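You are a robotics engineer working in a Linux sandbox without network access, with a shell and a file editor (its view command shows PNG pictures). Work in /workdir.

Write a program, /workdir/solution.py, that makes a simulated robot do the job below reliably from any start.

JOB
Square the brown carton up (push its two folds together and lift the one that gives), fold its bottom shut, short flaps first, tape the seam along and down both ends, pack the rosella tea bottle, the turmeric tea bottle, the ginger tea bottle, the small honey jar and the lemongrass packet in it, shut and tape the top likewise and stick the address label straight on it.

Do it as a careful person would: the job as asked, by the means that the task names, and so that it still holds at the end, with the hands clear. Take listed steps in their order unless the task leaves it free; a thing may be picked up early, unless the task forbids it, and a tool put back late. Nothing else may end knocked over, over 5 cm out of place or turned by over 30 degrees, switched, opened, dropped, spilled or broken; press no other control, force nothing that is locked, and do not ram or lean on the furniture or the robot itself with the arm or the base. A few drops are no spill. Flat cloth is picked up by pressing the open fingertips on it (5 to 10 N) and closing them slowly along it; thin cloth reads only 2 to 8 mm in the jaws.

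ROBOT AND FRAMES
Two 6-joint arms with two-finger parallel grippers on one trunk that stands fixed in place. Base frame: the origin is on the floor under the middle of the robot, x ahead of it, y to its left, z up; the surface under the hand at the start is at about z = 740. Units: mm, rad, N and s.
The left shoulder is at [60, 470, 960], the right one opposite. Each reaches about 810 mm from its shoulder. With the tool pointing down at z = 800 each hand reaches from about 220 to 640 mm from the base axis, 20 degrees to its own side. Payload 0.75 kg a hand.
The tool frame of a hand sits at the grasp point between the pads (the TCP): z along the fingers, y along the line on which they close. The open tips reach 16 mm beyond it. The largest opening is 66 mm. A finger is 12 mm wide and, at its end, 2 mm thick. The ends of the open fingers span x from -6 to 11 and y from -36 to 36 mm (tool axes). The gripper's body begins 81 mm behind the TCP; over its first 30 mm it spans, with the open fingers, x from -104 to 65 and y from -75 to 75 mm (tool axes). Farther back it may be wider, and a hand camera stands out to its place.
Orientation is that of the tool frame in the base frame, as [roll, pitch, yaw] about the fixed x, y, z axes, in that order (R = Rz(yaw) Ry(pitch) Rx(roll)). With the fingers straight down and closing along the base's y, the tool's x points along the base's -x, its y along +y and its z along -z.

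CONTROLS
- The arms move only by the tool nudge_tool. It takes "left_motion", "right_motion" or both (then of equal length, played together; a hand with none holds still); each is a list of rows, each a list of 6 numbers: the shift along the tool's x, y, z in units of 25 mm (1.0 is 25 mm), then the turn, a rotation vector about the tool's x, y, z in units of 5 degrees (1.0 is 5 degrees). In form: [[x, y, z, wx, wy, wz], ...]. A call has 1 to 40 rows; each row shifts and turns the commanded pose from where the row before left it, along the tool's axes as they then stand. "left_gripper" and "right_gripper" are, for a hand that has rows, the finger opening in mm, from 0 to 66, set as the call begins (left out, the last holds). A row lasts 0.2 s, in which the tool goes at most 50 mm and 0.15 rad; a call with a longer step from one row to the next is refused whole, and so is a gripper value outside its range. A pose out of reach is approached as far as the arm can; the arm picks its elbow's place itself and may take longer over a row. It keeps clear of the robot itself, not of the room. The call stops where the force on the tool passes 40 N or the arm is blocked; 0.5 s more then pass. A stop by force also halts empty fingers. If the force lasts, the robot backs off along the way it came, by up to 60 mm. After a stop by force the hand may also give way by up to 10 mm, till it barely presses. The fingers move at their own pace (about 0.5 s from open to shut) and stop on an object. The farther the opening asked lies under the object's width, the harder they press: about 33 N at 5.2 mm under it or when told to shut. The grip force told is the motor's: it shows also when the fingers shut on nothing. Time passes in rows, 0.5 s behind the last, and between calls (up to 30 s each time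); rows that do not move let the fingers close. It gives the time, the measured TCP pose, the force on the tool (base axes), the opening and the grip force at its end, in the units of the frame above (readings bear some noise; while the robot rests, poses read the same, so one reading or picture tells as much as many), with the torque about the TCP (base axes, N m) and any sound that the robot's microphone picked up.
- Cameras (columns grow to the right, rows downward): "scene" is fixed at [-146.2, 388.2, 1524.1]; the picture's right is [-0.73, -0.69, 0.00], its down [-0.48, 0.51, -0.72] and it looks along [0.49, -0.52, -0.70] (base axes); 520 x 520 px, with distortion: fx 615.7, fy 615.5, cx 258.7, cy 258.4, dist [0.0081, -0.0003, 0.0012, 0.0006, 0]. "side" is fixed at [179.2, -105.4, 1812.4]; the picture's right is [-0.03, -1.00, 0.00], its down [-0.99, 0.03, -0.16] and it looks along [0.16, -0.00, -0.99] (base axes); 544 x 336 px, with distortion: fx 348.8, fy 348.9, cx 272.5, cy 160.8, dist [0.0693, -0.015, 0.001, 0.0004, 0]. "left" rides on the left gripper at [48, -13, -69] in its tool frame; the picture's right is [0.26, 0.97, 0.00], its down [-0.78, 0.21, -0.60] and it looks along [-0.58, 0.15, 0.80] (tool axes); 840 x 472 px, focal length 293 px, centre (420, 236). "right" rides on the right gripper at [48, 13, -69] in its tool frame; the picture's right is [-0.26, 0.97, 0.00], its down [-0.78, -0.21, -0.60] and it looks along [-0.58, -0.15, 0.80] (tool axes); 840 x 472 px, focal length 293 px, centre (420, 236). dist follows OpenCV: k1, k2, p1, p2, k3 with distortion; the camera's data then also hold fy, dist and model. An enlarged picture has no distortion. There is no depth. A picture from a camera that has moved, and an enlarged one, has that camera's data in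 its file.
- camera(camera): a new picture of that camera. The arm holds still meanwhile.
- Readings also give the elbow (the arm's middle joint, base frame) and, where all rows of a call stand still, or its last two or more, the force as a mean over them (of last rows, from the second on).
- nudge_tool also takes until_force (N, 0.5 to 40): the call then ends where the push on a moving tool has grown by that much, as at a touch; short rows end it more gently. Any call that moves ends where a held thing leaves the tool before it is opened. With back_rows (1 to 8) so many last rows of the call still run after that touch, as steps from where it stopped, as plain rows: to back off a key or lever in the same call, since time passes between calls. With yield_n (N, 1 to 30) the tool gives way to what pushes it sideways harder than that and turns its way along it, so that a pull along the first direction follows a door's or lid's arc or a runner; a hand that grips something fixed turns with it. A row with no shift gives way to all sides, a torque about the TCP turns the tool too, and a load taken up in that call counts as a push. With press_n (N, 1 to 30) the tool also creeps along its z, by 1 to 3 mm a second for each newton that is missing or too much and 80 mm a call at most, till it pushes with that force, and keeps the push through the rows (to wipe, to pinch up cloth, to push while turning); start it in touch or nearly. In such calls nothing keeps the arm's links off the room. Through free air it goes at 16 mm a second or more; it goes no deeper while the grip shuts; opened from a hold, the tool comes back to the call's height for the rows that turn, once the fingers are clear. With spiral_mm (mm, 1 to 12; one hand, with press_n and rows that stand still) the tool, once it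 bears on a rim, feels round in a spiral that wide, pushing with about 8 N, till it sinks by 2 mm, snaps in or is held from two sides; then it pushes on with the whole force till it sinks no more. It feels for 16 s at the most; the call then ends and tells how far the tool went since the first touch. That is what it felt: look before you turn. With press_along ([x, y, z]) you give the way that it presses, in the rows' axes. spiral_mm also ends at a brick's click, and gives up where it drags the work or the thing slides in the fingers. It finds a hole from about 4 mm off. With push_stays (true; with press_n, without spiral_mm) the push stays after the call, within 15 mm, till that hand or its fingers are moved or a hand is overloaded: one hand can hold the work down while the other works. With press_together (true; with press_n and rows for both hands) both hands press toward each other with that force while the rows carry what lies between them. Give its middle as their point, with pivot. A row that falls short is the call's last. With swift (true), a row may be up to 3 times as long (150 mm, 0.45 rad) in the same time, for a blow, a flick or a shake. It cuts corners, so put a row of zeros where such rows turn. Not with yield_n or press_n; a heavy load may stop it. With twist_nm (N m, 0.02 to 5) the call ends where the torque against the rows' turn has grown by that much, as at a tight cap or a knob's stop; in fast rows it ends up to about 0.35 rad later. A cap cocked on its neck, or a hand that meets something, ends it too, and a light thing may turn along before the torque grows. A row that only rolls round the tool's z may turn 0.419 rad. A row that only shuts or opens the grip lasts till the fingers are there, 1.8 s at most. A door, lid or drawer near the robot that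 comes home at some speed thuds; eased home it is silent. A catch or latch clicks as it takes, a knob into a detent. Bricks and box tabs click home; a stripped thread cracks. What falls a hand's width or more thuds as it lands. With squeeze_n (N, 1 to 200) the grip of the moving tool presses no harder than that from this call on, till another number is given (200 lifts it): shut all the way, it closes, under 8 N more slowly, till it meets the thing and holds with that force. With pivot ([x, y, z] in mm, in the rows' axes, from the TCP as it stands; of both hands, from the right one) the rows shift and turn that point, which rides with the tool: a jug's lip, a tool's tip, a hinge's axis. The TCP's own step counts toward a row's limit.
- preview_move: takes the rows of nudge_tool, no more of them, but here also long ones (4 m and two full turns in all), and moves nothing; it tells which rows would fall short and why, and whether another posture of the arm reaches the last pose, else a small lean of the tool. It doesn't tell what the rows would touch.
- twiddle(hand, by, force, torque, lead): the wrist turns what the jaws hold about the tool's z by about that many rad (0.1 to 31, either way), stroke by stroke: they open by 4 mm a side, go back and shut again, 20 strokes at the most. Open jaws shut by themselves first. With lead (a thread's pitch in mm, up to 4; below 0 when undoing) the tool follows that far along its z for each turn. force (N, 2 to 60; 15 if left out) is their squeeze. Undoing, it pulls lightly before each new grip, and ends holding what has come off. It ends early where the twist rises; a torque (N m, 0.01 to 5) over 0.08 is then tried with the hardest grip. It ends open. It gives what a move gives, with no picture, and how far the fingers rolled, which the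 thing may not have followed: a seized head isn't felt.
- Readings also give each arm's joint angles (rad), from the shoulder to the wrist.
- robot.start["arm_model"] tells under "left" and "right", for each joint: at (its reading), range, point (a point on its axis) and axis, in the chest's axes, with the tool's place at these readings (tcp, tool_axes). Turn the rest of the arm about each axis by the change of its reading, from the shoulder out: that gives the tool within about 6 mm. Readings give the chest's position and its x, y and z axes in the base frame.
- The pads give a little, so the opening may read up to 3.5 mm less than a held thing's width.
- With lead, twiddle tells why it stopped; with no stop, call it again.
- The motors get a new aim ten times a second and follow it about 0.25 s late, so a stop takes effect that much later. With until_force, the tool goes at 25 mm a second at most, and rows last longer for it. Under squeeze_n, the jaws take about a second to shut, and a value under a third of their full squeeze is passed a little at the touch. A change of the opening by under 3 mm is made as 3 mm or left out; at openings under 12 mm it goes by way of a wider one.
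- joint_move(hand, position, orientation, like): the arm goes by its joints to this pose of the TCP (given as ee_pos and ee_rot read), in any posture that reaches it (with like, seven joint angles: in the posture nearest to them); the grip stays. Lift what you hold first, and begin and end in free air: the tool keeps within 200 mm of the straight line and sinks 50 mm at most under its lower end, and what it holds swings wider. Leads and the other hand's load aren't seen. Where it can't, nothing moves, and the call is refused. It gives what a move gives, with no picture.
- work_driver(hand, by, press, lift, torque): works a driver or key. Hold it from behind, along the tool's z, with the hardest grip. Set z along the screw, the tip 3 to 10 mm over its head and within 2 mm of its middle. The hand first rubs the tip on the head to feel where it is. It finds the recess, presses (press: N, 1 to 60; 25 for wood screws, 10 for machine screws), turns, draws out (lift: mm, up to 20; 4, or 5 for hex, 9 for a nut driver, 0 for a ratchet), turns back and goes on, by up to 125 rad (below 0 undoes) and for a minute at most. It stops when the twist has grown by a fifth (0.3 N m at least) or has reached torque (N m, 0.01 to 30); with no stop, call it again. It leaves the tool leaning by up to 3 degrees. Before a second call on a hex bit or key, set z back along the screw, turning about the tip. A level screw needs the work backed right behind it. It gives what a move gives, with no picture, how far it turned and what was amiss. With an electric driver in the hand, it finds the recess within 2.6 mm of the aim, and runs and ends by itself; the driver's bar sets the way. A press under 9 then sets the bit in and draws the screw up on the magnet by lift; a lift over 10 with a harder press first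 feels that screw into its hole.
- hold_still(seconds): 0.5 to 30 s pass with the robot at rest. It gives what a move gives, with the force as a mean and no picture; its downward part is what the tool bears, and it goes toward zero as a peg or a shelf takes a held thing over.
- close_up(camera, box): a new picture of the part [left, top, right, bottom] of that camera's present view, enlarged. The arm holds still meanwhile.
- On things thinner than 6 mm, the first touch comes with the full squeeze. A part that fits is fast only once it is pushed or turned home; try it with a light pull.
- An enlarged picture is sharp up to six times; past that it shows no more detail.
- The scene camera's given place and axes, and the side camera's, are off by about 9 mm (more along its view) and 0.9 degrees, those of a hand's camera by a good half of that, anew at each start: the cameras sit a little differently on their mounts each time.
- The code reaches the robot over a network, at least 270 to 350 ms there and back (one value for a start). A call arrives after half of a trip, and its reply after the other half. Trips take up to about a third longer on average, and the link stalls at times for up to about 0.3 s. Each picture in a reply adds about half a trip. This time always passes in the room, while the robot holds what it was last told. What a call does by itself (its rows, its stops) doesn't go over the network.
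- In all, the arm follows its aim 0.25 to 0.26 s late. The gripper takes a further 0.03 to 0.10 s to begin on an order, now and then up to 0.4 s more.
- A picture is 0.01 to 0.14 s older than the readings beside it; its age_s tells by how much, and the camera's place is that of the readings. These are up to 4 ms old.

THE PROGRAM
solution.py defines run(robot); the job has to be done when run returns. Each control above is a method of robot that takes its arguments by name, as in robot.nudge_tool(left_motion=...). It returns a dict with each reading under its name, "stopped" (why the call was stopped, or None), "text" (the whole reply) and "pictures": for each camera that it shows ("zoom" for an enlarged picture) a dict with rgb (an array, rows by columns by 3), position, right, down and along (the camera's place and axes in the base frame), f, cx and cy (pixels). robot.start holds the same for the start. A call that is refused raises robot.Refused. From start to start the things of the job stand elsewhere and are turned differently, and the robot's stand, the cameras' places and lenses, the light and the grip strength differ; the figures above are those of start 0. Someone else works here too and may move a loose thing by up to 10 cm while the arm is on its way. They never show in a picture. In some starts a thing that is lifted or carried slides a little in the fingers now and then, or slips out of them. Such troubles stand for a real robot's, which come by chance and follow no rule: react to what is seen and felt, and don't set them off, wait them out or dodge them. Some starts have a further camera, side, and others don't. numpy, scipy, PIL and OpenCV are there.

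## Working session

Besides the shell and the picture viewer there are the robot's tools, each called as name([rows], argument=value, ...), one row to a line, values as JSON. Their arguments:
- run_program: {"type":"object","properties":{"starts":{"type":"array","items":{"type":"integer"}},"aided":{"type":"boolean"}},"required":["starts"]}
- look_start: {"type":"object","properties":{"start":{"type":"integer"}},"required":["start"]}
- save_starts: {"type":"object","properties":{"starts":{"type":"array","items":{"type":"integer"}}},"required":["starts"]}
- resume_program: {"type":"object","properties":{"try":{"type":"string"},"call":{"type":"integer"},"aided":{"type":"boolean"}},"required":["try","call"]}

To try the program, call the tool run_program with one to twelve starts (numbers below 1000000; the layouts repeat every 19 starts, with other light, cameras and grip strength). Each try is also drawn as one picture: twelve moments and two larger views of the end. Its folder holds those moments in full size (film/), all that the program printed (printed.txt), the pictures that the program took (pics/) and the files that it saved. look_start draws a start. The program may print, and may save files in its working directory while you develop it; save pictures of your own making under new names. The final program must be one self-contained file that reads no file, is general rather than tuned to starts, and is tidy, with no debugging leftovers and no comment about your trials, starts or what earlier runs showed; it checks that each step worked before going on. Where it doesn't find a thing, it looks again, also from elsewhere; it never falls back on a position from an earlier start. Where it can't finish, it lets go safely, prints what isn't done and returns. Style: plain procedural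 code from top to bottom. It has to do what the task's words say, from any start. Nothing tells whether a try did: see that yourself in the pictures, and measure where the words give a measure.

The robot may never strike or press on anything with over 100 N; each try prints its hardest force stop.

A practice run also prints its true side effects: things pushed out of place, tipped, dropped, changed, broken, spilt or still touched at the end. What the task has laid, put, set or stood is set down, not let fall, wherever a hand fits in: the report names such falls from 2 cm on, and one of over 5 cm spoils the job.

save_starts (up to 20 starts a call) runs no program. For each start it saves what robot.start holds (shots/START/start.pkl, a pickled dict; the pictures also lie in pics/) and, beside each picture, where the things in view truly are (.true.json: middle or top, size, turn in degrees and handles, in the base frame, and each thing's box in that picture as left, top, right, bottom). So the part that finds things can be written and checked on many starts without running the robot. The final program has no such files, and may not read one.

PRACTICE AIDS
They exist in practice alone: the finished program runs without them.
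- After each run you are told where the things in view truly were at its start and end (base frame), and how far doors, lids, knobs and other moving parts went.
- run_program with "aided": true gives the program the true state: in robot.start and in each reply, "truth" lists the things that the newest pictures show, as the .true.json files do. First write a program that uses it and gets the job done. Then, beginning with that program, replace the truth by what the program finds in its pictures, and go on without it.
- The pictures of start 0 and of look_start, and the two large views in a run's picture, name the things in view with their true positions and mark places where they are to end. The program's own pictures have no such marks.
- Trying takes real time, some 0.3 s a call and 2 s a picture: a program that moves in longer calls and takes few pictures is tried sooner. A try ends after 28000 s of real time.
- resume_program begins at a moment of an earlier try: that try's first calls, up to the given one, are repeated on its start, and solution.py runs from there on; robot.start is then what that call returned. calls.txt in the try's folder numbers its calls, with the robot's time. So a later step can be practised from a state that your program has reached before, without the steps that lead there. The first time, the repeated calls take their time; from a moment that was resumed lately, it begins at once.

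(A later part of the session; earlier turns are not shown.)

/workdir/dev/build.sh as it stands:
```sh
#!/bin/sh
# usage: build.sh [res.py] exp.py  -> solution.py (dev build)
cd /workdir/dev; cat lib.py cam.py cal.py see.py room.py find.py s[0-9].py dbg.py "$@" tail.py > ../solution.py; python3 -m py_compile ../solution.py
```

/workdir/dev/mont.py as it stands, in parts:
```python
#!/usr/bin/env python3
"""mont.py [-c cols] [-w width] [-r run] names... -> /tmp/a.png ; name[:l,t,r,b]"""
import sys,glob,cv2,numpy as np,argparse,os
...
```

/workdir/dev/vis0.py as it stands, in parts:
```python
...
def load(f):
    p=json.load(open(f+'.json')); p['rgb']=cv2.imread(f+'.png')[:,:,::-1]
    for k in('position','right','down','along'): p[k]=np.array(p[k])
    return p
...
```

View /workdir/runs/093_start109/film.png

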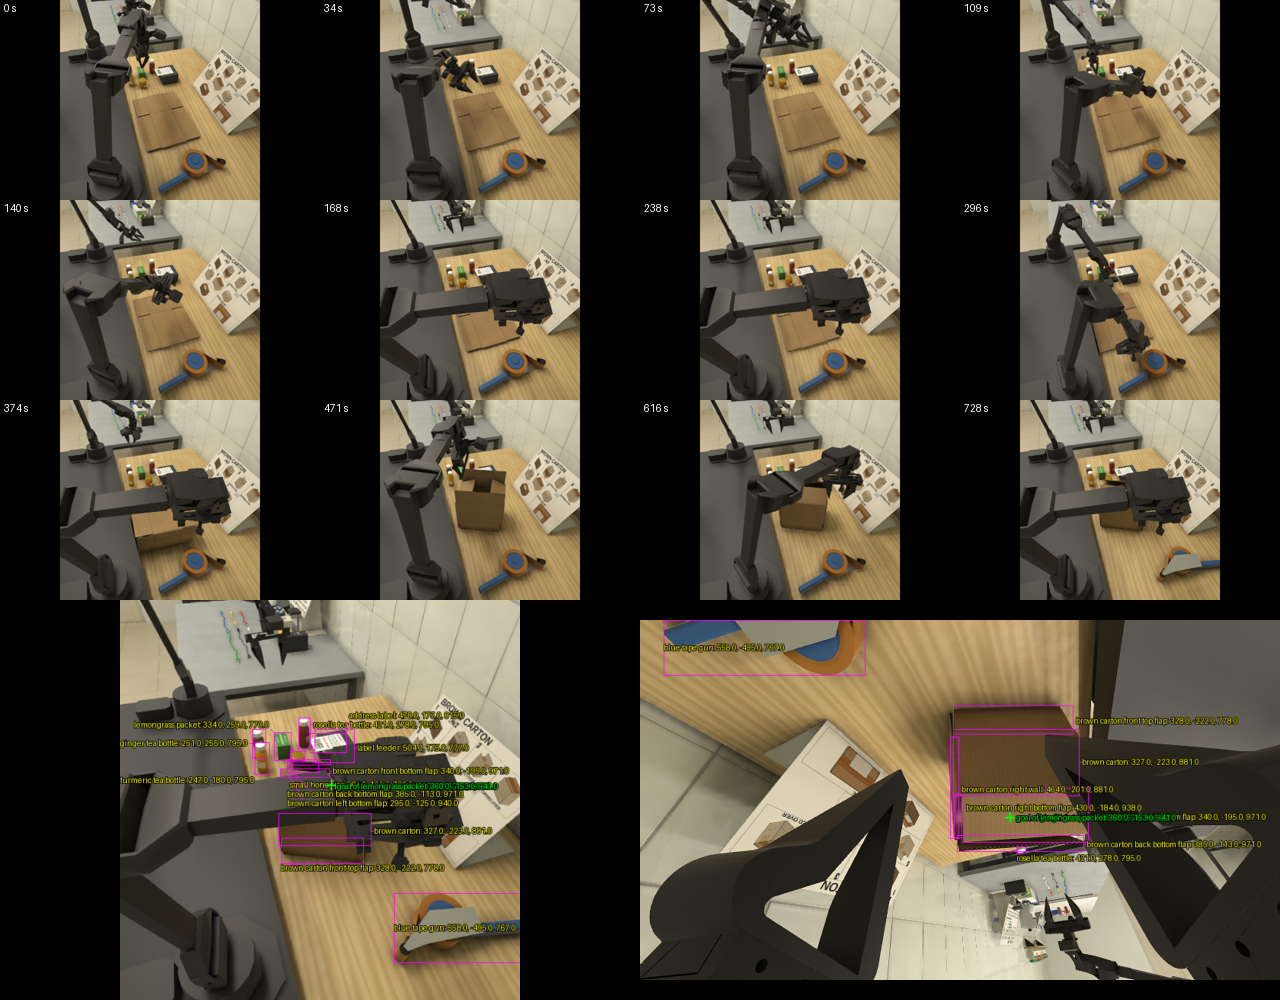

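View /workdir/runs/093_start105/film.png

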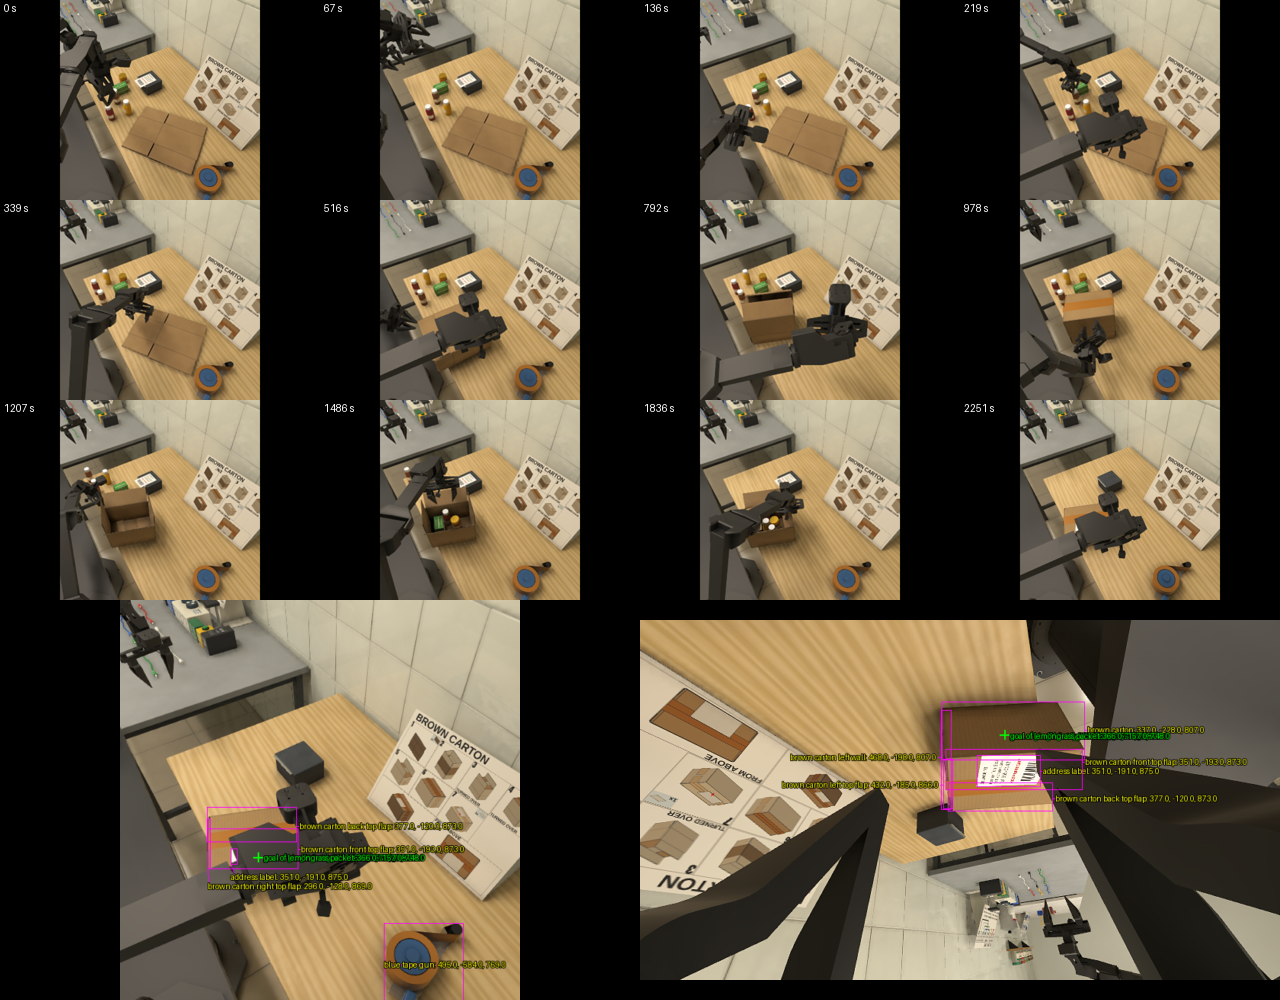

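```bash
cd /workdir/dev; cat s4.py
```

```text
NOSE, ROLLER, HANDLE = np.array([153.5, -17, -29]), np.array([141.5, -50.5, 0]), np.array([-58, -17, -6])
SWIVEL = 40
GUN_STAND = pose([375, -490, TABLE + 29], Rz(rad(12)))


def on_gun(K, rise=0, turn=math.pi):
    """The hand's pose on the gun that lay in frame K and is raised about its nose; at first it swivels in the jaws."""
    return K @ pose(NOSE + Ry(rad(rise)) @ (G["handle"] - NOSE), Ry(rad(max(0, rise - SWIVEL))) @ down(turn))


def over_seam(B, y, z, pitch, x=0):
    """The hand's pose that brings the gun's roller to a point of the rim's frame."""
    return B @ pose([x, y, z], Rx(-rad(pitch)) @ np.column_stack([-Z, -Y, -X])) @ pose(-ROLLER) @ G["in gun"]


def bear_gun(D):
    """Note the hand's pose in the frame of the gun that it carries."""
    G["in gun"], G["handle"] = D, np.array([D[0, 3], *HANDLE[1:]])
    G["point"]["right"], G["load"]["right"] = at(inv(D), ROLLER), (4.5, at(inv(D), [20, 0, 0]))


def holds_gun():
    return 17 < gap("right") < 30


def slide_path(K, goal, turn):
    return [on_gun(blend(K, goal, t), 2, turn) for t in np.linspace(0, 1, 9)]


def hoist_path():
    """From the reared gun to the gun that hangs beside the carton, the long way round, which unwinds the wrist."""
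    B = G["carton"]["B"]
    first, last = raised(on_gun(GUN_STAND, 64), 30), over_seam(B, -175, 0, 0, -260)
    turn = math.pi + heading_of(B) - heading_of(GUN_STAND)
    return [pose(blend(first, last, t)[:3, 3], Rz(turn * t) @ on_gun(GUN_STAND, 64 + 26 * t)[:3, :3]) for t in np.linspace(0, 1, 9)]


def look_for_gun():
    rest("right")
    G["gun"] = sought(find_gun, "tape gun", [picture("right")] + views_of(G["gun"][:3, 3], 280, ()))


def grip_gun(turn):
    """Close on the lying gun's handle after a last look at it."""
    K = G["gun"]
    go("right", raised(on_gun(K, 0, turn), 75), 60)
    offset = settle("right", raised(on_gun(K, 0, turn), 45), (1, 1, 0), 1.5)
    view, points = picture("right"), grid(*(K[:2, 3:] + [-220, 220]), TABLE + 36, 2)
    score, seen = places(chart([view], "blue", points), points, [((-88, -17), (64, 10), 0)], [heading_of(K)])[0]
    note("handle", round(score, 2), at(inv(K), seen[:3, 3])[:2]); keep("hover", [view])  #D
    if score < 0.3 or (np.abs(at(inv(K), seen[:3, 3])[:2]) > [22, 9]).any():
        raise Trouble("the tape gun is not where it was")
    mv("right", shifted(on_gun(K, 0, turn), offset), step=6)
    rel("right", [0, 0, 0], grip=0, rest=5, squeeze_n=200)
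    st("gun gripped", ["right"])  #D
    if not holds_gun():
        raise Trouble("the tape gun is not in the jaws")


def leave_gun():
    G["load"]["right"], G["point"]["right"], G["handle"] = None, np.zeros(3), HANDLE
    set_grip("right", 60)
    withdraw("right")


def gauge_gun():
    """Measure how the gun hangs in the jaws."""
    K = tool("right") @ inv(G["in gun"])
    views = views_of(K[:3, 3], 200, ["right"])
    keep("gauge", views)  #D

    def hanging(x):
        return K @ pose(G["handle"] + [x[1], 0, x[2]], Ry(rad(x[0])) @ Rz(rad(x[3]))) @ pose(-G["handle"])

    for spans in ((10, 10, 6, 4), (20, 25, 8, 6)):
        x, score = fit(views, lambda x: [at(hanging(x), part) for part in GUN], spans, dark=True)
        note("gauge", x, round(score, 2)); audit_gun(hanging(x))  #D
        if holds_gun() and score > 0.37:
            return bear_gun(inv(hanging(x)) @ tool("right"))
    raise Trouble("the tape gun does not hang right in the jaws")


def take_gun():
    """Slide the gun to where the arm can swing it, rear it up and lift it."""
    G["handle"], home = HANDLE, G.setdefault("gun home", G["gun"])
    if np.linalg.norm((home - G["gun"])[:3, 3]) > 35:
        G["gun home"] = G["gun"]
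    if room_for("right", slide_path(G["gun"], GUN_STAND, math.pi), 22, []) < 0:
        grip_gun(0)
        mv("right", slide_path(G["gun"], GUN_STAND, 0) + [on_gun(GUN_STAND, 0, 0)], step=8, turn=0.05)
        leave_gun()
        G["gun"] = GUN_STAND
    grip_gun(math.pi)
    mv("right", slide_path(G["gun"], GUN_STAND, math.pi), step=8, turn=0.05)
    mv("right", [on_gun(GUN_STAND, rise) for rise in (10, 20, 30, 40, 50, 62)], step=12)
    if not holds_gun():
        raise Trouble("the tape gun slipped from the jaws")
    bear_gun(pose(HANDLE, Ry(-rad(SWIVEL)) @ down(math.pi)))
    del G["room"]["gun"]
    mv("right", hoist_path(), step=18)


def put_gun_back():
    """Stand the gun on its nose, lay it down and slide it to where it lay."""
    home = G["gun home"]
    mv("right", hoist_path()[::-1], step=18)
    mv("right", on_gun(GUN_STAND, 62), step=5)
    G["load"]["right"], G["point"]["right"] = None, np.zeros(3)
    mv("right", [on_gun(GUN_STAND, rise) for rise in (50, 40, 30, 20, 10, 2)], step=10)
    for share in np.linspace(0, 1, 11):
        end = pose(home[:3, 3], blend(home, GUN_STAND, share)[:3, :3])
        if room_for("right", slide_path(GUN_STAND, end, math.pi), 22, []) > 0:
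            mv("right", slide_path(GUN_STAND, end, math.pi) + [on_gun(end)], step=8, turn=0.05)
            note("gun turned by", round(deg(turn_between(home, end))))  #D
            break
    G["gun"] = end


def astride(z):
    """The left hand, open, with a fingertip on each long flap."""
    T = G["carton"]["B"] @ tip_at([0, 30, z], down(rad(-102), rad(50)))
    return leant(T, T[:3, 1])


def beside_seam(z):
    return leant(G["carton"]["B"] @ tip_at([52, -10, z], down(rad(-160), rad(42))))


def hold_shut(hand_at, opening, heights):
    """Press the left hand's fingertips down on the long flaps."""
    for z, push in heights:
        mv("left", hand_at(z), push=[0, 0, -push], grip=opening, step=10 if z > 25 else 5, rest=2 * (z < 5))
    st("hold", ["left"]); cs()  #D
    if not -9 < (tool("left") - hand_at(0))[2, 3] < 14:
        raise Trouble("the flaps are not held shut")


def roller():
    """Where the gun's roller is, along the seam and over the rim."""
    return at(inv(G["carton"]["B"]) @ tool("right"), G["point"]["right"])[1:]


def roll(stations, push=(0, 0), step=5, **options):
    """Roll the gun through stations (y, z, pitch) while the left hand holds the carton against it; returns what was heard."""
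    B = G["carton"]["B"]
    pushes = {"right": B[:3, :3] @ [0, *push], "left": B[:3, :3] @ [0, max(0, -0.6 * push[0]), -15]}
    move(G["aim"]["left"], [over_seam(B, *s) for s in stations], step, push=pushes, **options)
    heard = str(G["now"].get("heard"))
    audit_roller(stations[-1], push, heard)  #D
    if not holds_gun() or np.abs(roller() - stations[-1][:2]).max() > max(27, 3.4 * abs(push[0])):
        raise Trouble("the tape gun does not follow the carton")
    return heard


def tape_end(side, heights, pitch):
    """Roll the gun along an end wall through these heights; press harder where no tape is heard to unwind, and start afresh where it sticks."""
    def set_on(z):
        roll([(135 * side, z, pitch), (124 * side, z, pitch)], step=4)

    set_on(heights[0])
    push = 8
    for z in heights:
        while "rip" not in roll([(124 * side, z, pitch)], (-push * side, 0), rest=2) and push < 11:
            push += 1.5
            if abs(roller()[1] - z) > 19:
                set_on(z)


def tape_top(stations):
    """Roll along the seam; downward the arm is stiff, so the aim follows the height at which the roller is found."""
    for y in stations:
        if roller()[1] < -2:
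            raise Trouble("the tape gun is not on the flaps")
        roll([(y, roller()[1], 0)], (1, -8), rest=1)


def first_pitch():
    """How far the gun's nose can be turned toward the far end before the hand nears the board or the end of its reach."""
    B, butt = G["carton"]["B"], carried(inv(G["in gun"]), np.array([[-143, -17, 0, 20.0]]))
    for pitch in (-24, -21, -18, -15):
        if room_for("right", [over_seam(B, -138, z, pitch) for z in (-51, 8)], 22, G["room"]["board"], butt) > 12:
            return pitch
    return -12


def lay_tape():
    """One strip up the far end, along the seam and down the near end, where the blade cuts it."""
    B, pitch = G["carton"]["B"], first_pitch()
    go("left", astride(80), 66)
    hold_shut(astride, 66, ((60, 0), (40, 2), (20, 8), (4, 13), (2, 16)))
    mv("right", [over_seam(B, -152, -30, -5, -110), over_seam(B, -146, -51, pitch + 5)], step=18)
    gauge_gun()
    tape_end(-1, (-51, -29, -7), pitch)
    roll([(-130, -5, pitch), (-132, 8, pitch), (-128, 22, pitch / 2), (-118, 34, 0)], step=4)
    gauge_gun()
    roll([(-105, 28, 0), (-101, 13, 0)], step=3)
    tape_top((-101, -101, -80, -48))
    rel("left", [0, 0, 0], rest=2)
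    rel("left", [0, 20, 35], step=10)
    hold_shut(beside_seam, 0, ((30, 0), (2, 0), (2, 12)))
    tape_top((-10, 30, 70, 100, 116))
    pitch = next((p for p in (60, 56, 52) if room_for("right", [over_seam(B, 143, 20, p)], 22, []) > 0), 48)
    heights = np.array([-15, -33, -53]) - 5 * bool(G["packed"])
    roll([(130, 24, 5), (138, 18, pitch)], turn=0.06)
    gauge_gun()
    roll([(140, 0, pitch)])
    tape_end(1, heights, pitch)
    for pitch in (48, 40, 33, 26):
        if "snap" in roll([(124, heights[-1], pitch)], (-6.5, 0), turn=0.03):
            return
    raise Trouble("the blade does not cut the tape")


def leave_seam():
    """Take the gun off the carton, from wherever it is, and then the left hand."""
    B, (y, z) = G["carton"]["B"], roller()
    pitch = deg(math.atan2(*-(inv(B) @ G["aim"]["right"] @ inv(G["in gun"]))[1:3, 0]))
    out = y + 30 * np.sign(y) * (z < 5)
    if np.abs(G["aim"]["right"] - hoist_path()[-1]).max() > 1:
        mv("right", over_seam(B, out, z + 8, pitch), step=6)
        mv("right", [over_seam(B, out, 40, max(0, min(pitch, 30))), over_seam(B, min(out, -60), 50, 0, -220), hoist_path()[-1]], step=18)
    rel("left", [0, 0, 0], rest=2)
    rel("left", [0, 30, 60], step=10)
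    rest("left")


def tape_shares(views):
    """On how much of the seam and of both ends tape is seen, by its colour against the card beside it."""
    B, slope, xs = G["carton"]["B"], math.tan(rad(G["carton"]["shear"])), (-50, -12, 12, 50)
    faces = [(Z, [[(x, y, 3) for x in xs] for y in range(-100, 101, 10)])]
    faces += [(side * Y, [[(x, side * 113.5 + x * slope, z) for x in xs] for z in (-14, -22, -30, -38)]) for side in (-1, 1)]
    shares = []
    for normal, cells in faces:
        points, seen = at(B, cells), False
        for view in views:
            if unit(view["T"][:3, 3] - points.mean((0, 1))) @ B[:3, :3] @ normal > 0.2:
                c = sampled(view, cv2.blur(tint(view), (3, 3)), points)[..., 1:]
                tape, card = c[:, 1:3], c[:, [0, 3]]
                seen = seen | ((tape - card < [-0.08, -0.12]).all(-1) & (np.abs(card + [0.05, 0]) < [0.12, 0.22]).all(-1))
        shares.append(np.mean(np.atleast_2d(seen).any(1)))
    note("taped", np.round(shares, 2).tolist())  #D
    return shares


def tape_seam():
    """Tape the folded flaps, put the gun back and see that the tape lies as it should."""
    for _ in range(5):
        try:
            take_gun()
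            try:
                gauge_gun()
                lay_tape()
            except Trouble as why:
                report(why)
            leave_seam()
            if holds_gun():
                gauge_gun()
                put_gun_back()
        except Trouble as why:
            report(why)
            if holds_gun() and tool("right")[2, 3] > TABLE + 60:
                put_gun_back()
        leave_gun()
        look_for_gun()
        place_carton(flaps=[70, 70, 90, 90])
        views = look_at_carton(15, 30, out=160)
        if min(tape_shares(views)) > 0.9:
            return place_carton(flaps=[90, 90, 90, 90])
    raise Trouble("the tape does not hold")
```

```bash
cd /workdir; ls runs/093_start105/pics/*.png | sed 's/.*\///; s/.png//' | sort -n | tr '\n' ' '; cat runs/093_start105/pics/$(ls runs/093_start105/pics | grep right.json | tail -1)
```

```text
000_left 000_right 000_scene 000_side 005_left 006_right 009_left 010_right 013_left 014_right 017_left 018_right 021_left 022_right 025_left 026_right 029_left 030_right 033_left 034_right 037_left 038_right 042_left 043_right 046_left 047_right 050_left 051_right 054_left 055_right 058_left 059_right 062_left 063_right 066_left 067_right 070_left 071_right 074_left 075_right 077_left 079_right 082_right 087_scene 088_side 089_zoom 090_zoom 091_left 092_right 093_zoom 094_zoom 095_zoom 096_zoom 100_zoom 101_zoom 102_left 103_right 109_left 116_zoom 117_zoom 118_left 133_left 140_zoom 141_zoom 142_left 161_left 168_zoom 169_zoom 170_left 186_zoom 187_zoom 188_left 189_right 207_zoom 208_zoom 209_left 210_right 229_zoom 230_zoom 231_left 232_right 285_right 288_right 289_zoom 290_zoom 314_right 317_right 318_zoom 319_zoom 346_right 349_right 350_zoom 351_zoom 390_right 393_right 394_zoom 396_zoom 419_right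 422_right 423_zoom 424_zoom 430_right 438_zoom 439_zoom 440_right 449_zoom 450_zoom 451_right 457_zoom 458_zoom 459_right 478_zoom 479_zoom 480_right 498_zoom 499_zoom 500_right 512_right 513_zoom 514_zoom 517_right 520_right 521_zoom 522_zoom 547_right 550_right 551_zoom 552_zoom 556_right 559_right 560_zoom 561_zoom 576_right 579_right 580_zoom 581_zoom 583_zoom 584_zoom 585_left 586_right 592_left 598_zoom 599_zoom 600_left 617_zoom 618_zoom 619_left 620_right 624_left 630_zoom 631_zoom 632_left 647_zoom 648_zoom 649_left 650_right 657_right 664_zoom 665_zoom 666_right 683_right 686_right 687_zoom 688_zoom 690_zoom 691_zoom 692_left 693_right 697_left 704_zoom 705_zoom 706_left 720_zoom 721_zoom 722_left 723_right 730_right 737_zoom 738_zoom 739_right 755_right 758_right 759_zoom 760_zoom 762_zoom 763_zoom 764_left 765_right 769_left 775_zoom 776_zoom 777_left 791_zoom 792_zoom 793_left 794_right 800_right 806_zoom 807_zoom 808_right 825_right 829_right 830_zoom 831_zoom 833_zoom 834_zoom 835_left 836_right 840_left 846_zoom 847_zoom 848_left 862_zoom 863_zoom 864_left 865_right 871_right 878_zoom 879_zoom 880_right 897_right 900_right 901_zoom 902_zoom 904_zoom 905_zoom 906_left 907_right 911_left 917_zoom 918_zoom 919_left 934_zoom 935_zoom 936_left 937_right 943_right 949_zoom 950_zoom 951_right 968_right 971_right 972_zoom 973_zoom 999_right 1002_right 1003_zoom 1004_zoom 1042_right 1045_right 1046_zoom 1047_zoom 1069_right 1072_right 1073_zoom 1074_zoom 1079_right 1087_zoom 1088_zoom 1089_right 1098_zoom 1099_zoom 1100_right 1106_zoom 1107_zoom 1108_right 1127_zoom 1128_zoom 1129_right 1144_zoom 1145_zoom 1146_right 1157_right 1158_zoom 1159_zoom 1162_right 1165_right 1166_zoom 1167_zoom 1170_zoom 1171_zoom 1172_left 1173_right 1192_right 1193_zoom 1194_zoom 1218_right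 1221_right 1222_zoom 1223_zoom {"position": [239.4, -89.0, 1051.9], "right": [0.592, 0.8027, 0.0715], "down": [0.5672, -0.4781, 0.6706], "along": [0.5724, -0.3565, -0.7383], "f": 293.3, "cx": 420.0, "cy": 236.0, "age_s": 0.02}
```

```bash
cd /workdir/dev; cat > ver.py <<'EOF'
#!/usr/bin/env python3
"""ver.py run starts.. -> /tmp/a.png: per start both ends after bottom taping, after top taping, and the label"""
import sys,glob,json,os,re,numpy as np,cv2
rows=[]
for s in sys.argv[2:]:
    d=glob.glob(f'/workdir/runs/{int(sys.argv[1]):03d}_start{s}')[0]+'/pics/'
    names={int(os.path.basename(p).split('_')[0]):os.path.basename(p)[:-4] for p in glob.glob(d+'*.png') if not os.path.basename(p).startswith('000')}
    ks=sorted(names); pairs=[]
    for a,b,c in zip(ks,ks[1:],ks[2:]):
        if 'right' in names[a] and 'right' in names[b] and 'zoom' in names[c] and b-a<7 and c-b==1:
            pa,pb=(np.array(json.load(open(d+names[k]+'.json'))['position']) for k in (a,b)); pairs.append((a,b,np.linalg.norm(pa-pb),pa[2]))
    wide=[p for p in pairs if p[2]>350]
    hi=[p for p in wide if p[3]>wide[-1][3]+30] or wide[:1]
    pick=[hi[-1][0],hi[-1][1],wide[-1][0],wide[-1][1],pairs[-1][1]]
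    ims=[cv2.resize(cv2.imread(d+names[k]+'.png')[0:330,200:640],(300,225),interpolation=cv2.INTER_AREA) for k in pick]
    for im,k in zip(ims,pick): cv2.putText(im,f'{s}:{k}',(4,16),0,0.5,(0,255,255),1)
    rows.append(np.hstack(ims))
cv2.imwrite('/tmp/a.png',np.vstack(rows)); print('ok')
EOF
chmod +x ver.py; ./ver.py 93 100 101 102 103 104 105
```

```text
ok
```

View /tmp/a.png

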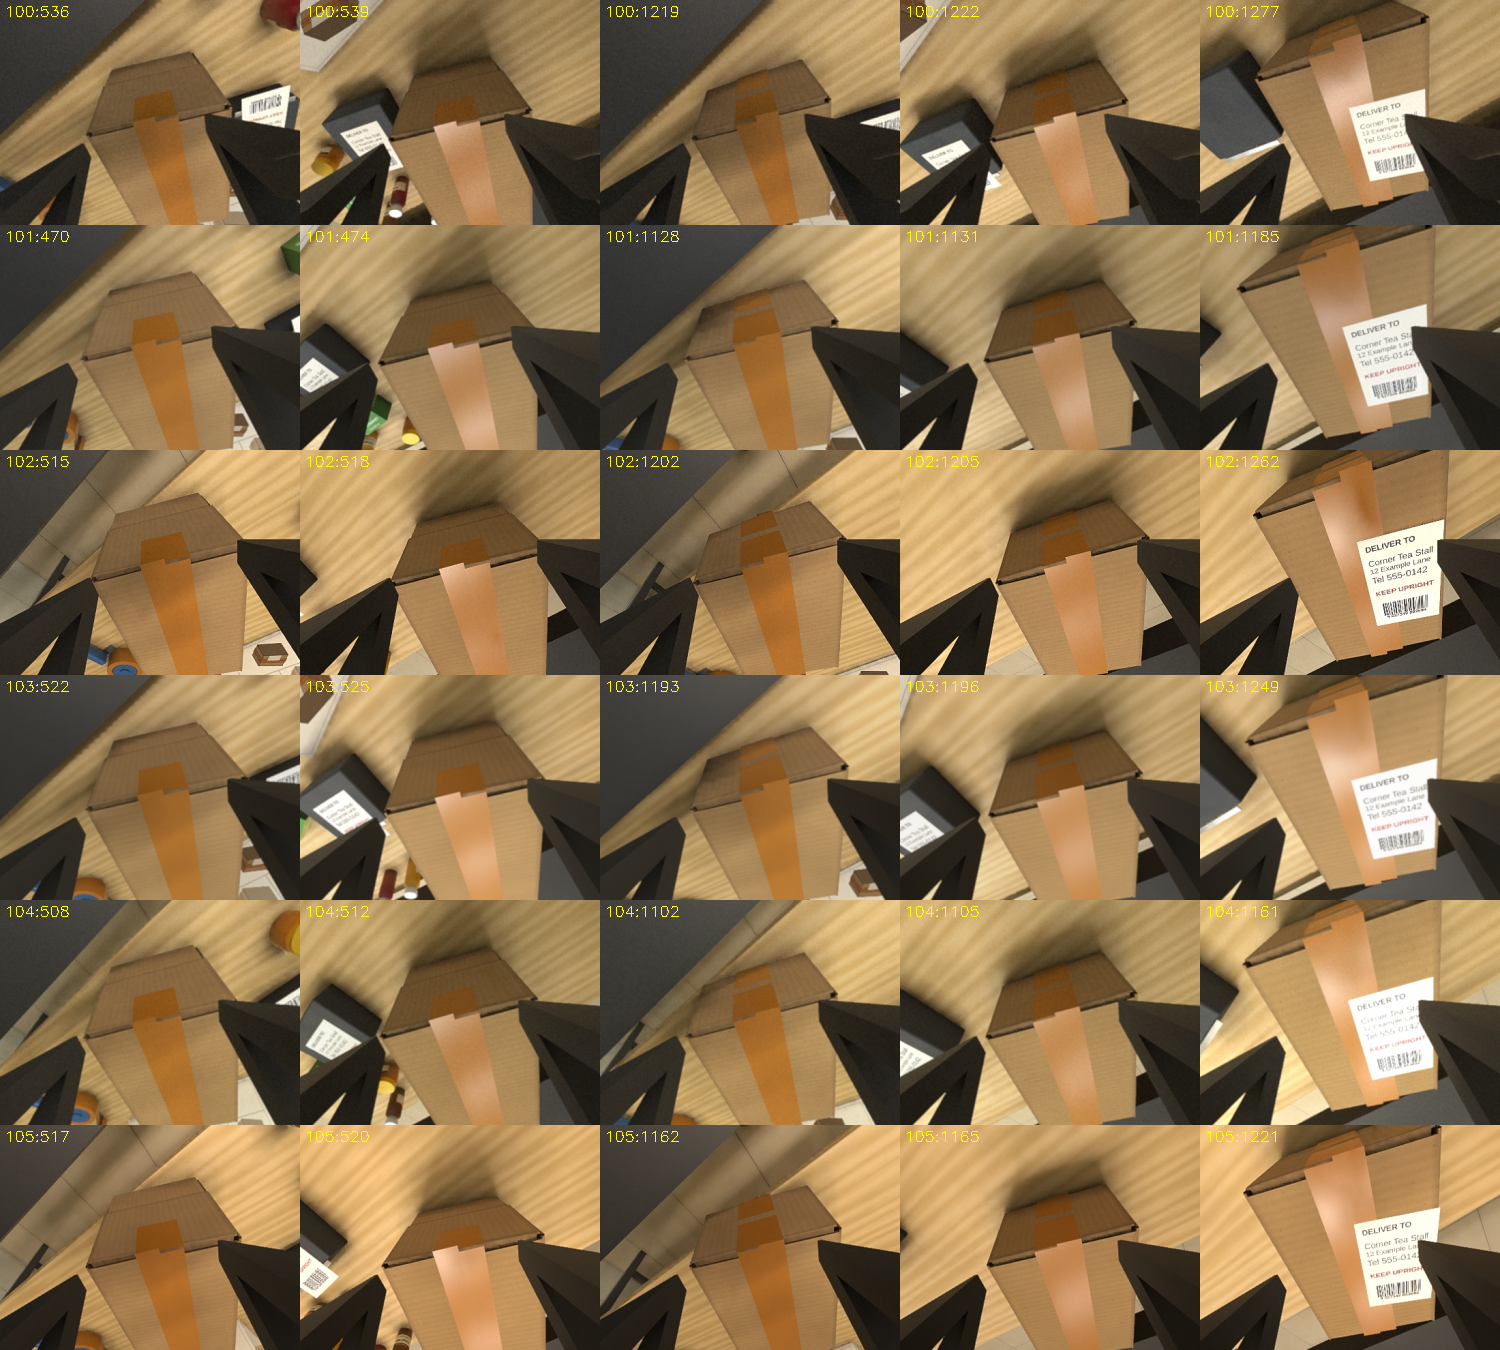

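```bash
cd /workdir/dev; ./ver.py 93 106 107 108 110 111
```

```text
ok
```

View /tmp/a.png

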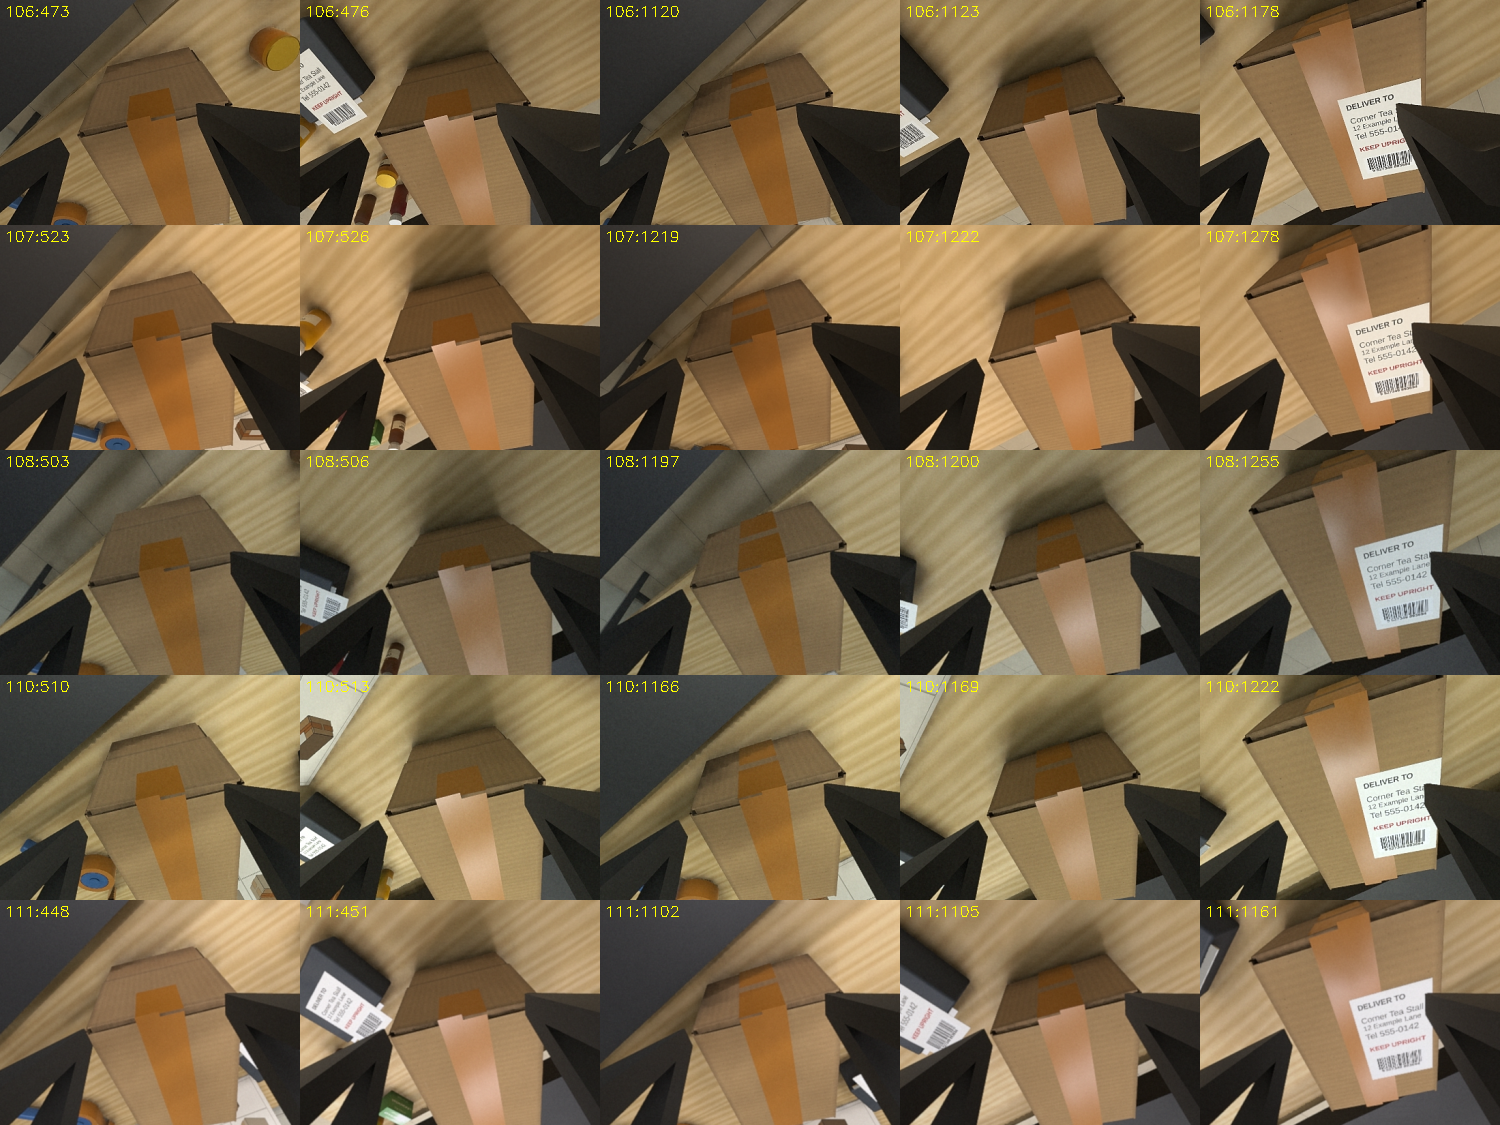

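```bash
cd /workdir/dev; sed -n 1,112p s6.py; sed -n '/^GUN/,/^$/p;/^def find_gun/,/^def /p' find.py; sed -n '/^def sought/,/^def /p' s1.py find.py; sed -n '/^def places/,/^def /p;/^def refined/,/^def /p' see.py
```

```text
HANGING = ((-95, -19, 19, 95), (-69, 1.5, 32, 90), (95, 66, 43, -6))
LYING = ((-95, 95), (-95, 95), (0, 0))


def on_label(L, x, z, slope, askew, side):
    """The left hand, its jaws one over the other, with the fingertips at a point of a label's frame."""
    return L @ tip_at([x, 0, z], Ry(rad(slope)) @ Rz(rad(askew)) @ axes(X, side * Y), (2, 0, 15))


def label_place():
    """The frame of the label as it is to lie: along the seam, in the middle of a long flap."""
    return G["carton"]["B"] @ pose([-35, 0, 2.5], Rz(-math.pi / 2))


def peel_path(L, *hold):
    return [on_label(L, x - 43, z, *hold) for x, z in ((-30, 80), (-30, 0), (0, 0), (-5, 8), (-15, 25), (-35, 55), (-60, 90), (-60, 190))]


def laying_path(L, *hold):
    """The held end swings down about the free end, which sticks first; then the fingers slip off it."""
    arc = [(57 - math.sqrt(99.5 ** 2 - min(z, 62) ** 2), z) for z in (125, 78, 60, 45, 30, 18, 10)]
    return [on_label(L, x, z, 22, *hold) for x, z in arc + [(-41.8 - back, 12) for back in (10, 20, 35, 60)]]


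def label_plan():
    """The slope, the angle askew and the camera's side with which the left hand has the most room for the label."""
    solids, best = obstacles("table", "label"), (-2000, None)
    for askew in (0, -15, 15, -30, 30):
        for side in (1, -1):
            room = room_for("left", laying_path(label_place(), askew, side), 0, solids) + 12
            for slope in (20, 30, 40):
                free = min(12, room, room_for("left", peel_path(G["label"], slope, askew, side), 24, solids) + 8)
                best = max(best, (free - abs(askew) / 15 - slope / 10, (slope, askew, side)), key=lambda b: b[0])
    note("label plan", round(best[0], 1), best[1])  #D
    return best[1]


def take_label(*hold):
    """Pinch the label's free end and peel it off its feeder."""
    path = peel_path(G["label"], *hold)
    go("left", path[0], 24)
    mv("left", raised(path[1], 10), step=15)
    offset = settle("left", path[1])
    mv("left", shifted(path[2], offset), step=4)
    rel("left", [0, 0, 0], grip=0, rest=5, squeeze_n=200)
    st("label gripped", ["left"]); keep("label gripped", [picture("left")])  #D
    mv("left", [shifted(T, offset) for T in path[3:-1]], step=4)
    mv("left", path[-1], step=12)


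def press_label(L, x):
    """Press the label down across its width with the right hand's open fingertips."""
    R = down(math.pi, rad(25))
    mv("right", [L @ tip_at([at(inv(L), G["aim"]["right"][:3, 3])[0], 0, 14], R), L @ tip_at([x, 0, 14], R)], step=8)
    mv("right", L @ tip_at([x, 0, 1], R), step=4)
    mv("right", L @ tip_at([x, 0, 0], R), push=[0, 0, -8], rest=3)
    st(f"press {x}"); spy(); audit_label(L)  #D


def label_offset(views, shape):
    """How the label is shifted and turned from its place, or None if it is not seen there.

    Its shape is given by lengths along it, with how far ahead and how high each lies."""
    flat = grid((-95, 95), (-75, 75), 0, 1.5)
    ahead, height = (np.interp(flat[..., 0], shape[0], values) for values in shape[1:])
    white = chart(views, "white", at(label_place(), np.dstack([ahead, flat[..., 1], height])))
    score, T = places(white, flat, [((0, 0), (57, 38), 0)], np.radians(np.arange(-25, 26)))[0]
    note("label seen", round(score, 2), T[:2, 3], round(deg(heading_of(T))))  #D
    return raised(T, -TABLE) if score > 0.4 else None


def bring_label(*hold):
    """Hold the label over its place; returns the path that lays it straight, or None if the jaws are empty."""
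    L = label_place()
    path = laying_path(L, *hold)
    mv("left", between("left", G["aim"]["left"], path[0], 20), step=15)
    offset = settle("left", path[1])
    views = views_from_above((-1,), 135)
    keep("hanging label", views); audit_label(L)  #D
    T = label_offset(views, HANGING)
    if T is None:
        return None
    straight = laying_path(L @ inv(shifted(T, -X * T[0, 3])), *hold)
    if (abs(T[1, 3]) > 4 or abs(heading_of(T)) > rad(2.5)) and room_for("left", straight, 0, obstacles("table", "label")) > -20:
        path = straight
    return [shifted(P, offset) for P in path]


def lay_label(path):
    L = label_place()
    mv("left", path[1:7], step=4)
    go("right", L @ tip_at([45, 0, 50], down(math.pi, rad(25))), 44)
    press_label(L, 38)
    press_label(L, 0)
    set_grip("left", 12)
    mv("left", path[7:], step=3)
    rel("left", [-20, 60, 70])
    press_label(L, -38)
    rel("right", [0, 0, 0], rest=2)
    rel("right", [0, 0, 60], step=10)


def stick_label():
    for _ in range(4):
        rest()
        G["label"] = sought(find_label, "label", views_of(G["label"][:3, 3], 200))
        hold = label_plan()
        try:
            take_label(*hold)
        except Trouble as why:
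GUN = [drum((36, 8.5), 54, (-23, 24.5)), drum((36, 8.5), 36, (26, 26.5)), drum((141.5, -50.5), 12, (-26, 26)), block((-153, -24), (-28, -6), (-14, 14))]
LABEL = block((-57, 57), (-38, 38), (0,))
PLATFORM = np.array([[50, -800, 833], [170, -800, 833], [50, 500, 833], [170, 500, 833]])
WHOLE = ((150, 800), (-780, 480))

def find_gun(views):
    """The lying gun's frame: at its middle, x from the handle to the nose."""
    points = grid(WHOLE[0], (-800, -150), TABLE + 50, 2.5)
    shapes = [((36, 8.5), (0, 0), 36), ((-88, -17), (64, 11), 0)]
    score, K = places(chart(views, "blue", points), points, shapes, np.radians(np.arange(0, 360, 2)))[0]
    K, _ = refined(views, shifted(K, [0, 0, 29]), GUN, (5, 5, 4), dark=True)
    note("gun", round(score, 2), round(_, 2), show_frame(K))  #D
    if score < 0.45:
        return None
    G["room"]["gun"] = [solid(K, (36, 36), (8.5, 8.5), (-29, 0), 40), solid(K, (-6, 78), (-34, 51), (-29, 29)), solid(K, (-18, 90), (-8, 25), (-29, 29)),
                        solid(K, (20, 52), (-46, 63), (-29, 29)), solid(K, (60, 154), (-63, -15), (-29, 29)), solid(K, (-153, 0), (-29, -5), (-29, 16))]
    return K


def find_label(views):
def sought(finder, what, views):
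    """What a finder makes of the views; where it finds nothing, the hands look from elsewhere too."""
    for hand, lookout in LOOKOUTS + [(None, None)]:
        found = finder(views)
        keep(what, views)  #D
        if found is not None:
            rest()
            return found
        if hand:
            rest(*[h for h in SHOULDER if h != hand])
            go(hand, lookout, 66)
            views = views + [picture(hand)]
    raise Trouble(f"the {what} cannot be seen")


def survey():
def places(values, points, shapes, yaws=(0,), number=1, allowed=True):
    """The best places (score, frame) for shapes that are high in a chart and low round it."""
    mm = points[1, 0, 0] - points[0, 0, 0]
    n = int(max(math.hypot(*np.abs(c) + h) + r + 12 for c, h, r in shapes) / mm)
    x, y = np.mgrid[-n:n + 1, -n:n + 1] * mm
    scores = []
    for yaw in yaws:
        u, v = x * math.cos(yaw) + y * math.sin(yaw), y * math.cos(yaw) - x * math.sin(yaw)
        kernel = 0
        for shape in shapes:
            d = beyond(u, v, *shape)
            inner, outer = (d < 0) & (d > -25), (d > 2) & (d < 12)
            kernel = kernel + (inner / inner.sum() - outer / outer.sum()) / len(shapes)
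        scores.append(cv2.filter2D(values, -1, kernel, borderType=cv2.BORDER_REPLICATE))
    score, turn, found = np.max(scores, 0) * allowed, np.argmax(scores, 0), []
    for _ in range(number):
        i = np.unravel_index(score.argmax(), score.shape)
        found.append((float(score[i]), pose([*points[i][:2], TABLE], Rz(yaws[turn[i]]))))
        score[np.linalg.norm(points - points[i], axis=-1) < 32] = 0
    return found


def block(xs, ys, zs):
def refined(views, T, parts, spans, **options):
    views = sharpest(views, at(T, np.vstack(parts).mean(0)))
    if not views:
        return T, 0
    x, score = fit(views, lambda x: [at(nudged(T, x), part) for part in parts], spans, **options)
    return nudged(T, x), score
```

```bash
cd /workdir/dev; ./build.sh e0.py; python3 - <<'EOF'
import cv2,json,numpy as np,glob
best=[]
for p in sorted(glob.glob('/workdir/runs/093_start102/pics/*_right.png')):
    im=cv2.imread(p); h=cv2.cvtColor(im,cv2.COLOR_BGR2HSV)
    j=json.load(open(p[:-3]+'json'))
    best.append((j['position'][0]+300*j['along'][0],p))
best.sort(reverse=True); print(best[:6])
cv2.imwrite('/tmp/a.png',np.vstack([np.hstack([cv2.imread(p) for _,p in best[i:i+2]]) for i in (0,4)]))
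EOF
```

```text
[(683.59, '/workdir/runs/093_start102/pics/449_right.png'), (681.41, '/workdir/runs/093_start102/pics/1136_right.png'), (639.53, '/workdir/runs/093_start102/pics/457_right.png'), (618.23, '/workdir/runs/093_start102/pics/1145_right.png'), (596.78, '/workdir/runs/093_start102/pics/418_right.png'), (596.67, '/workdir/runs/093_start102/pics/397_right.png')]
```

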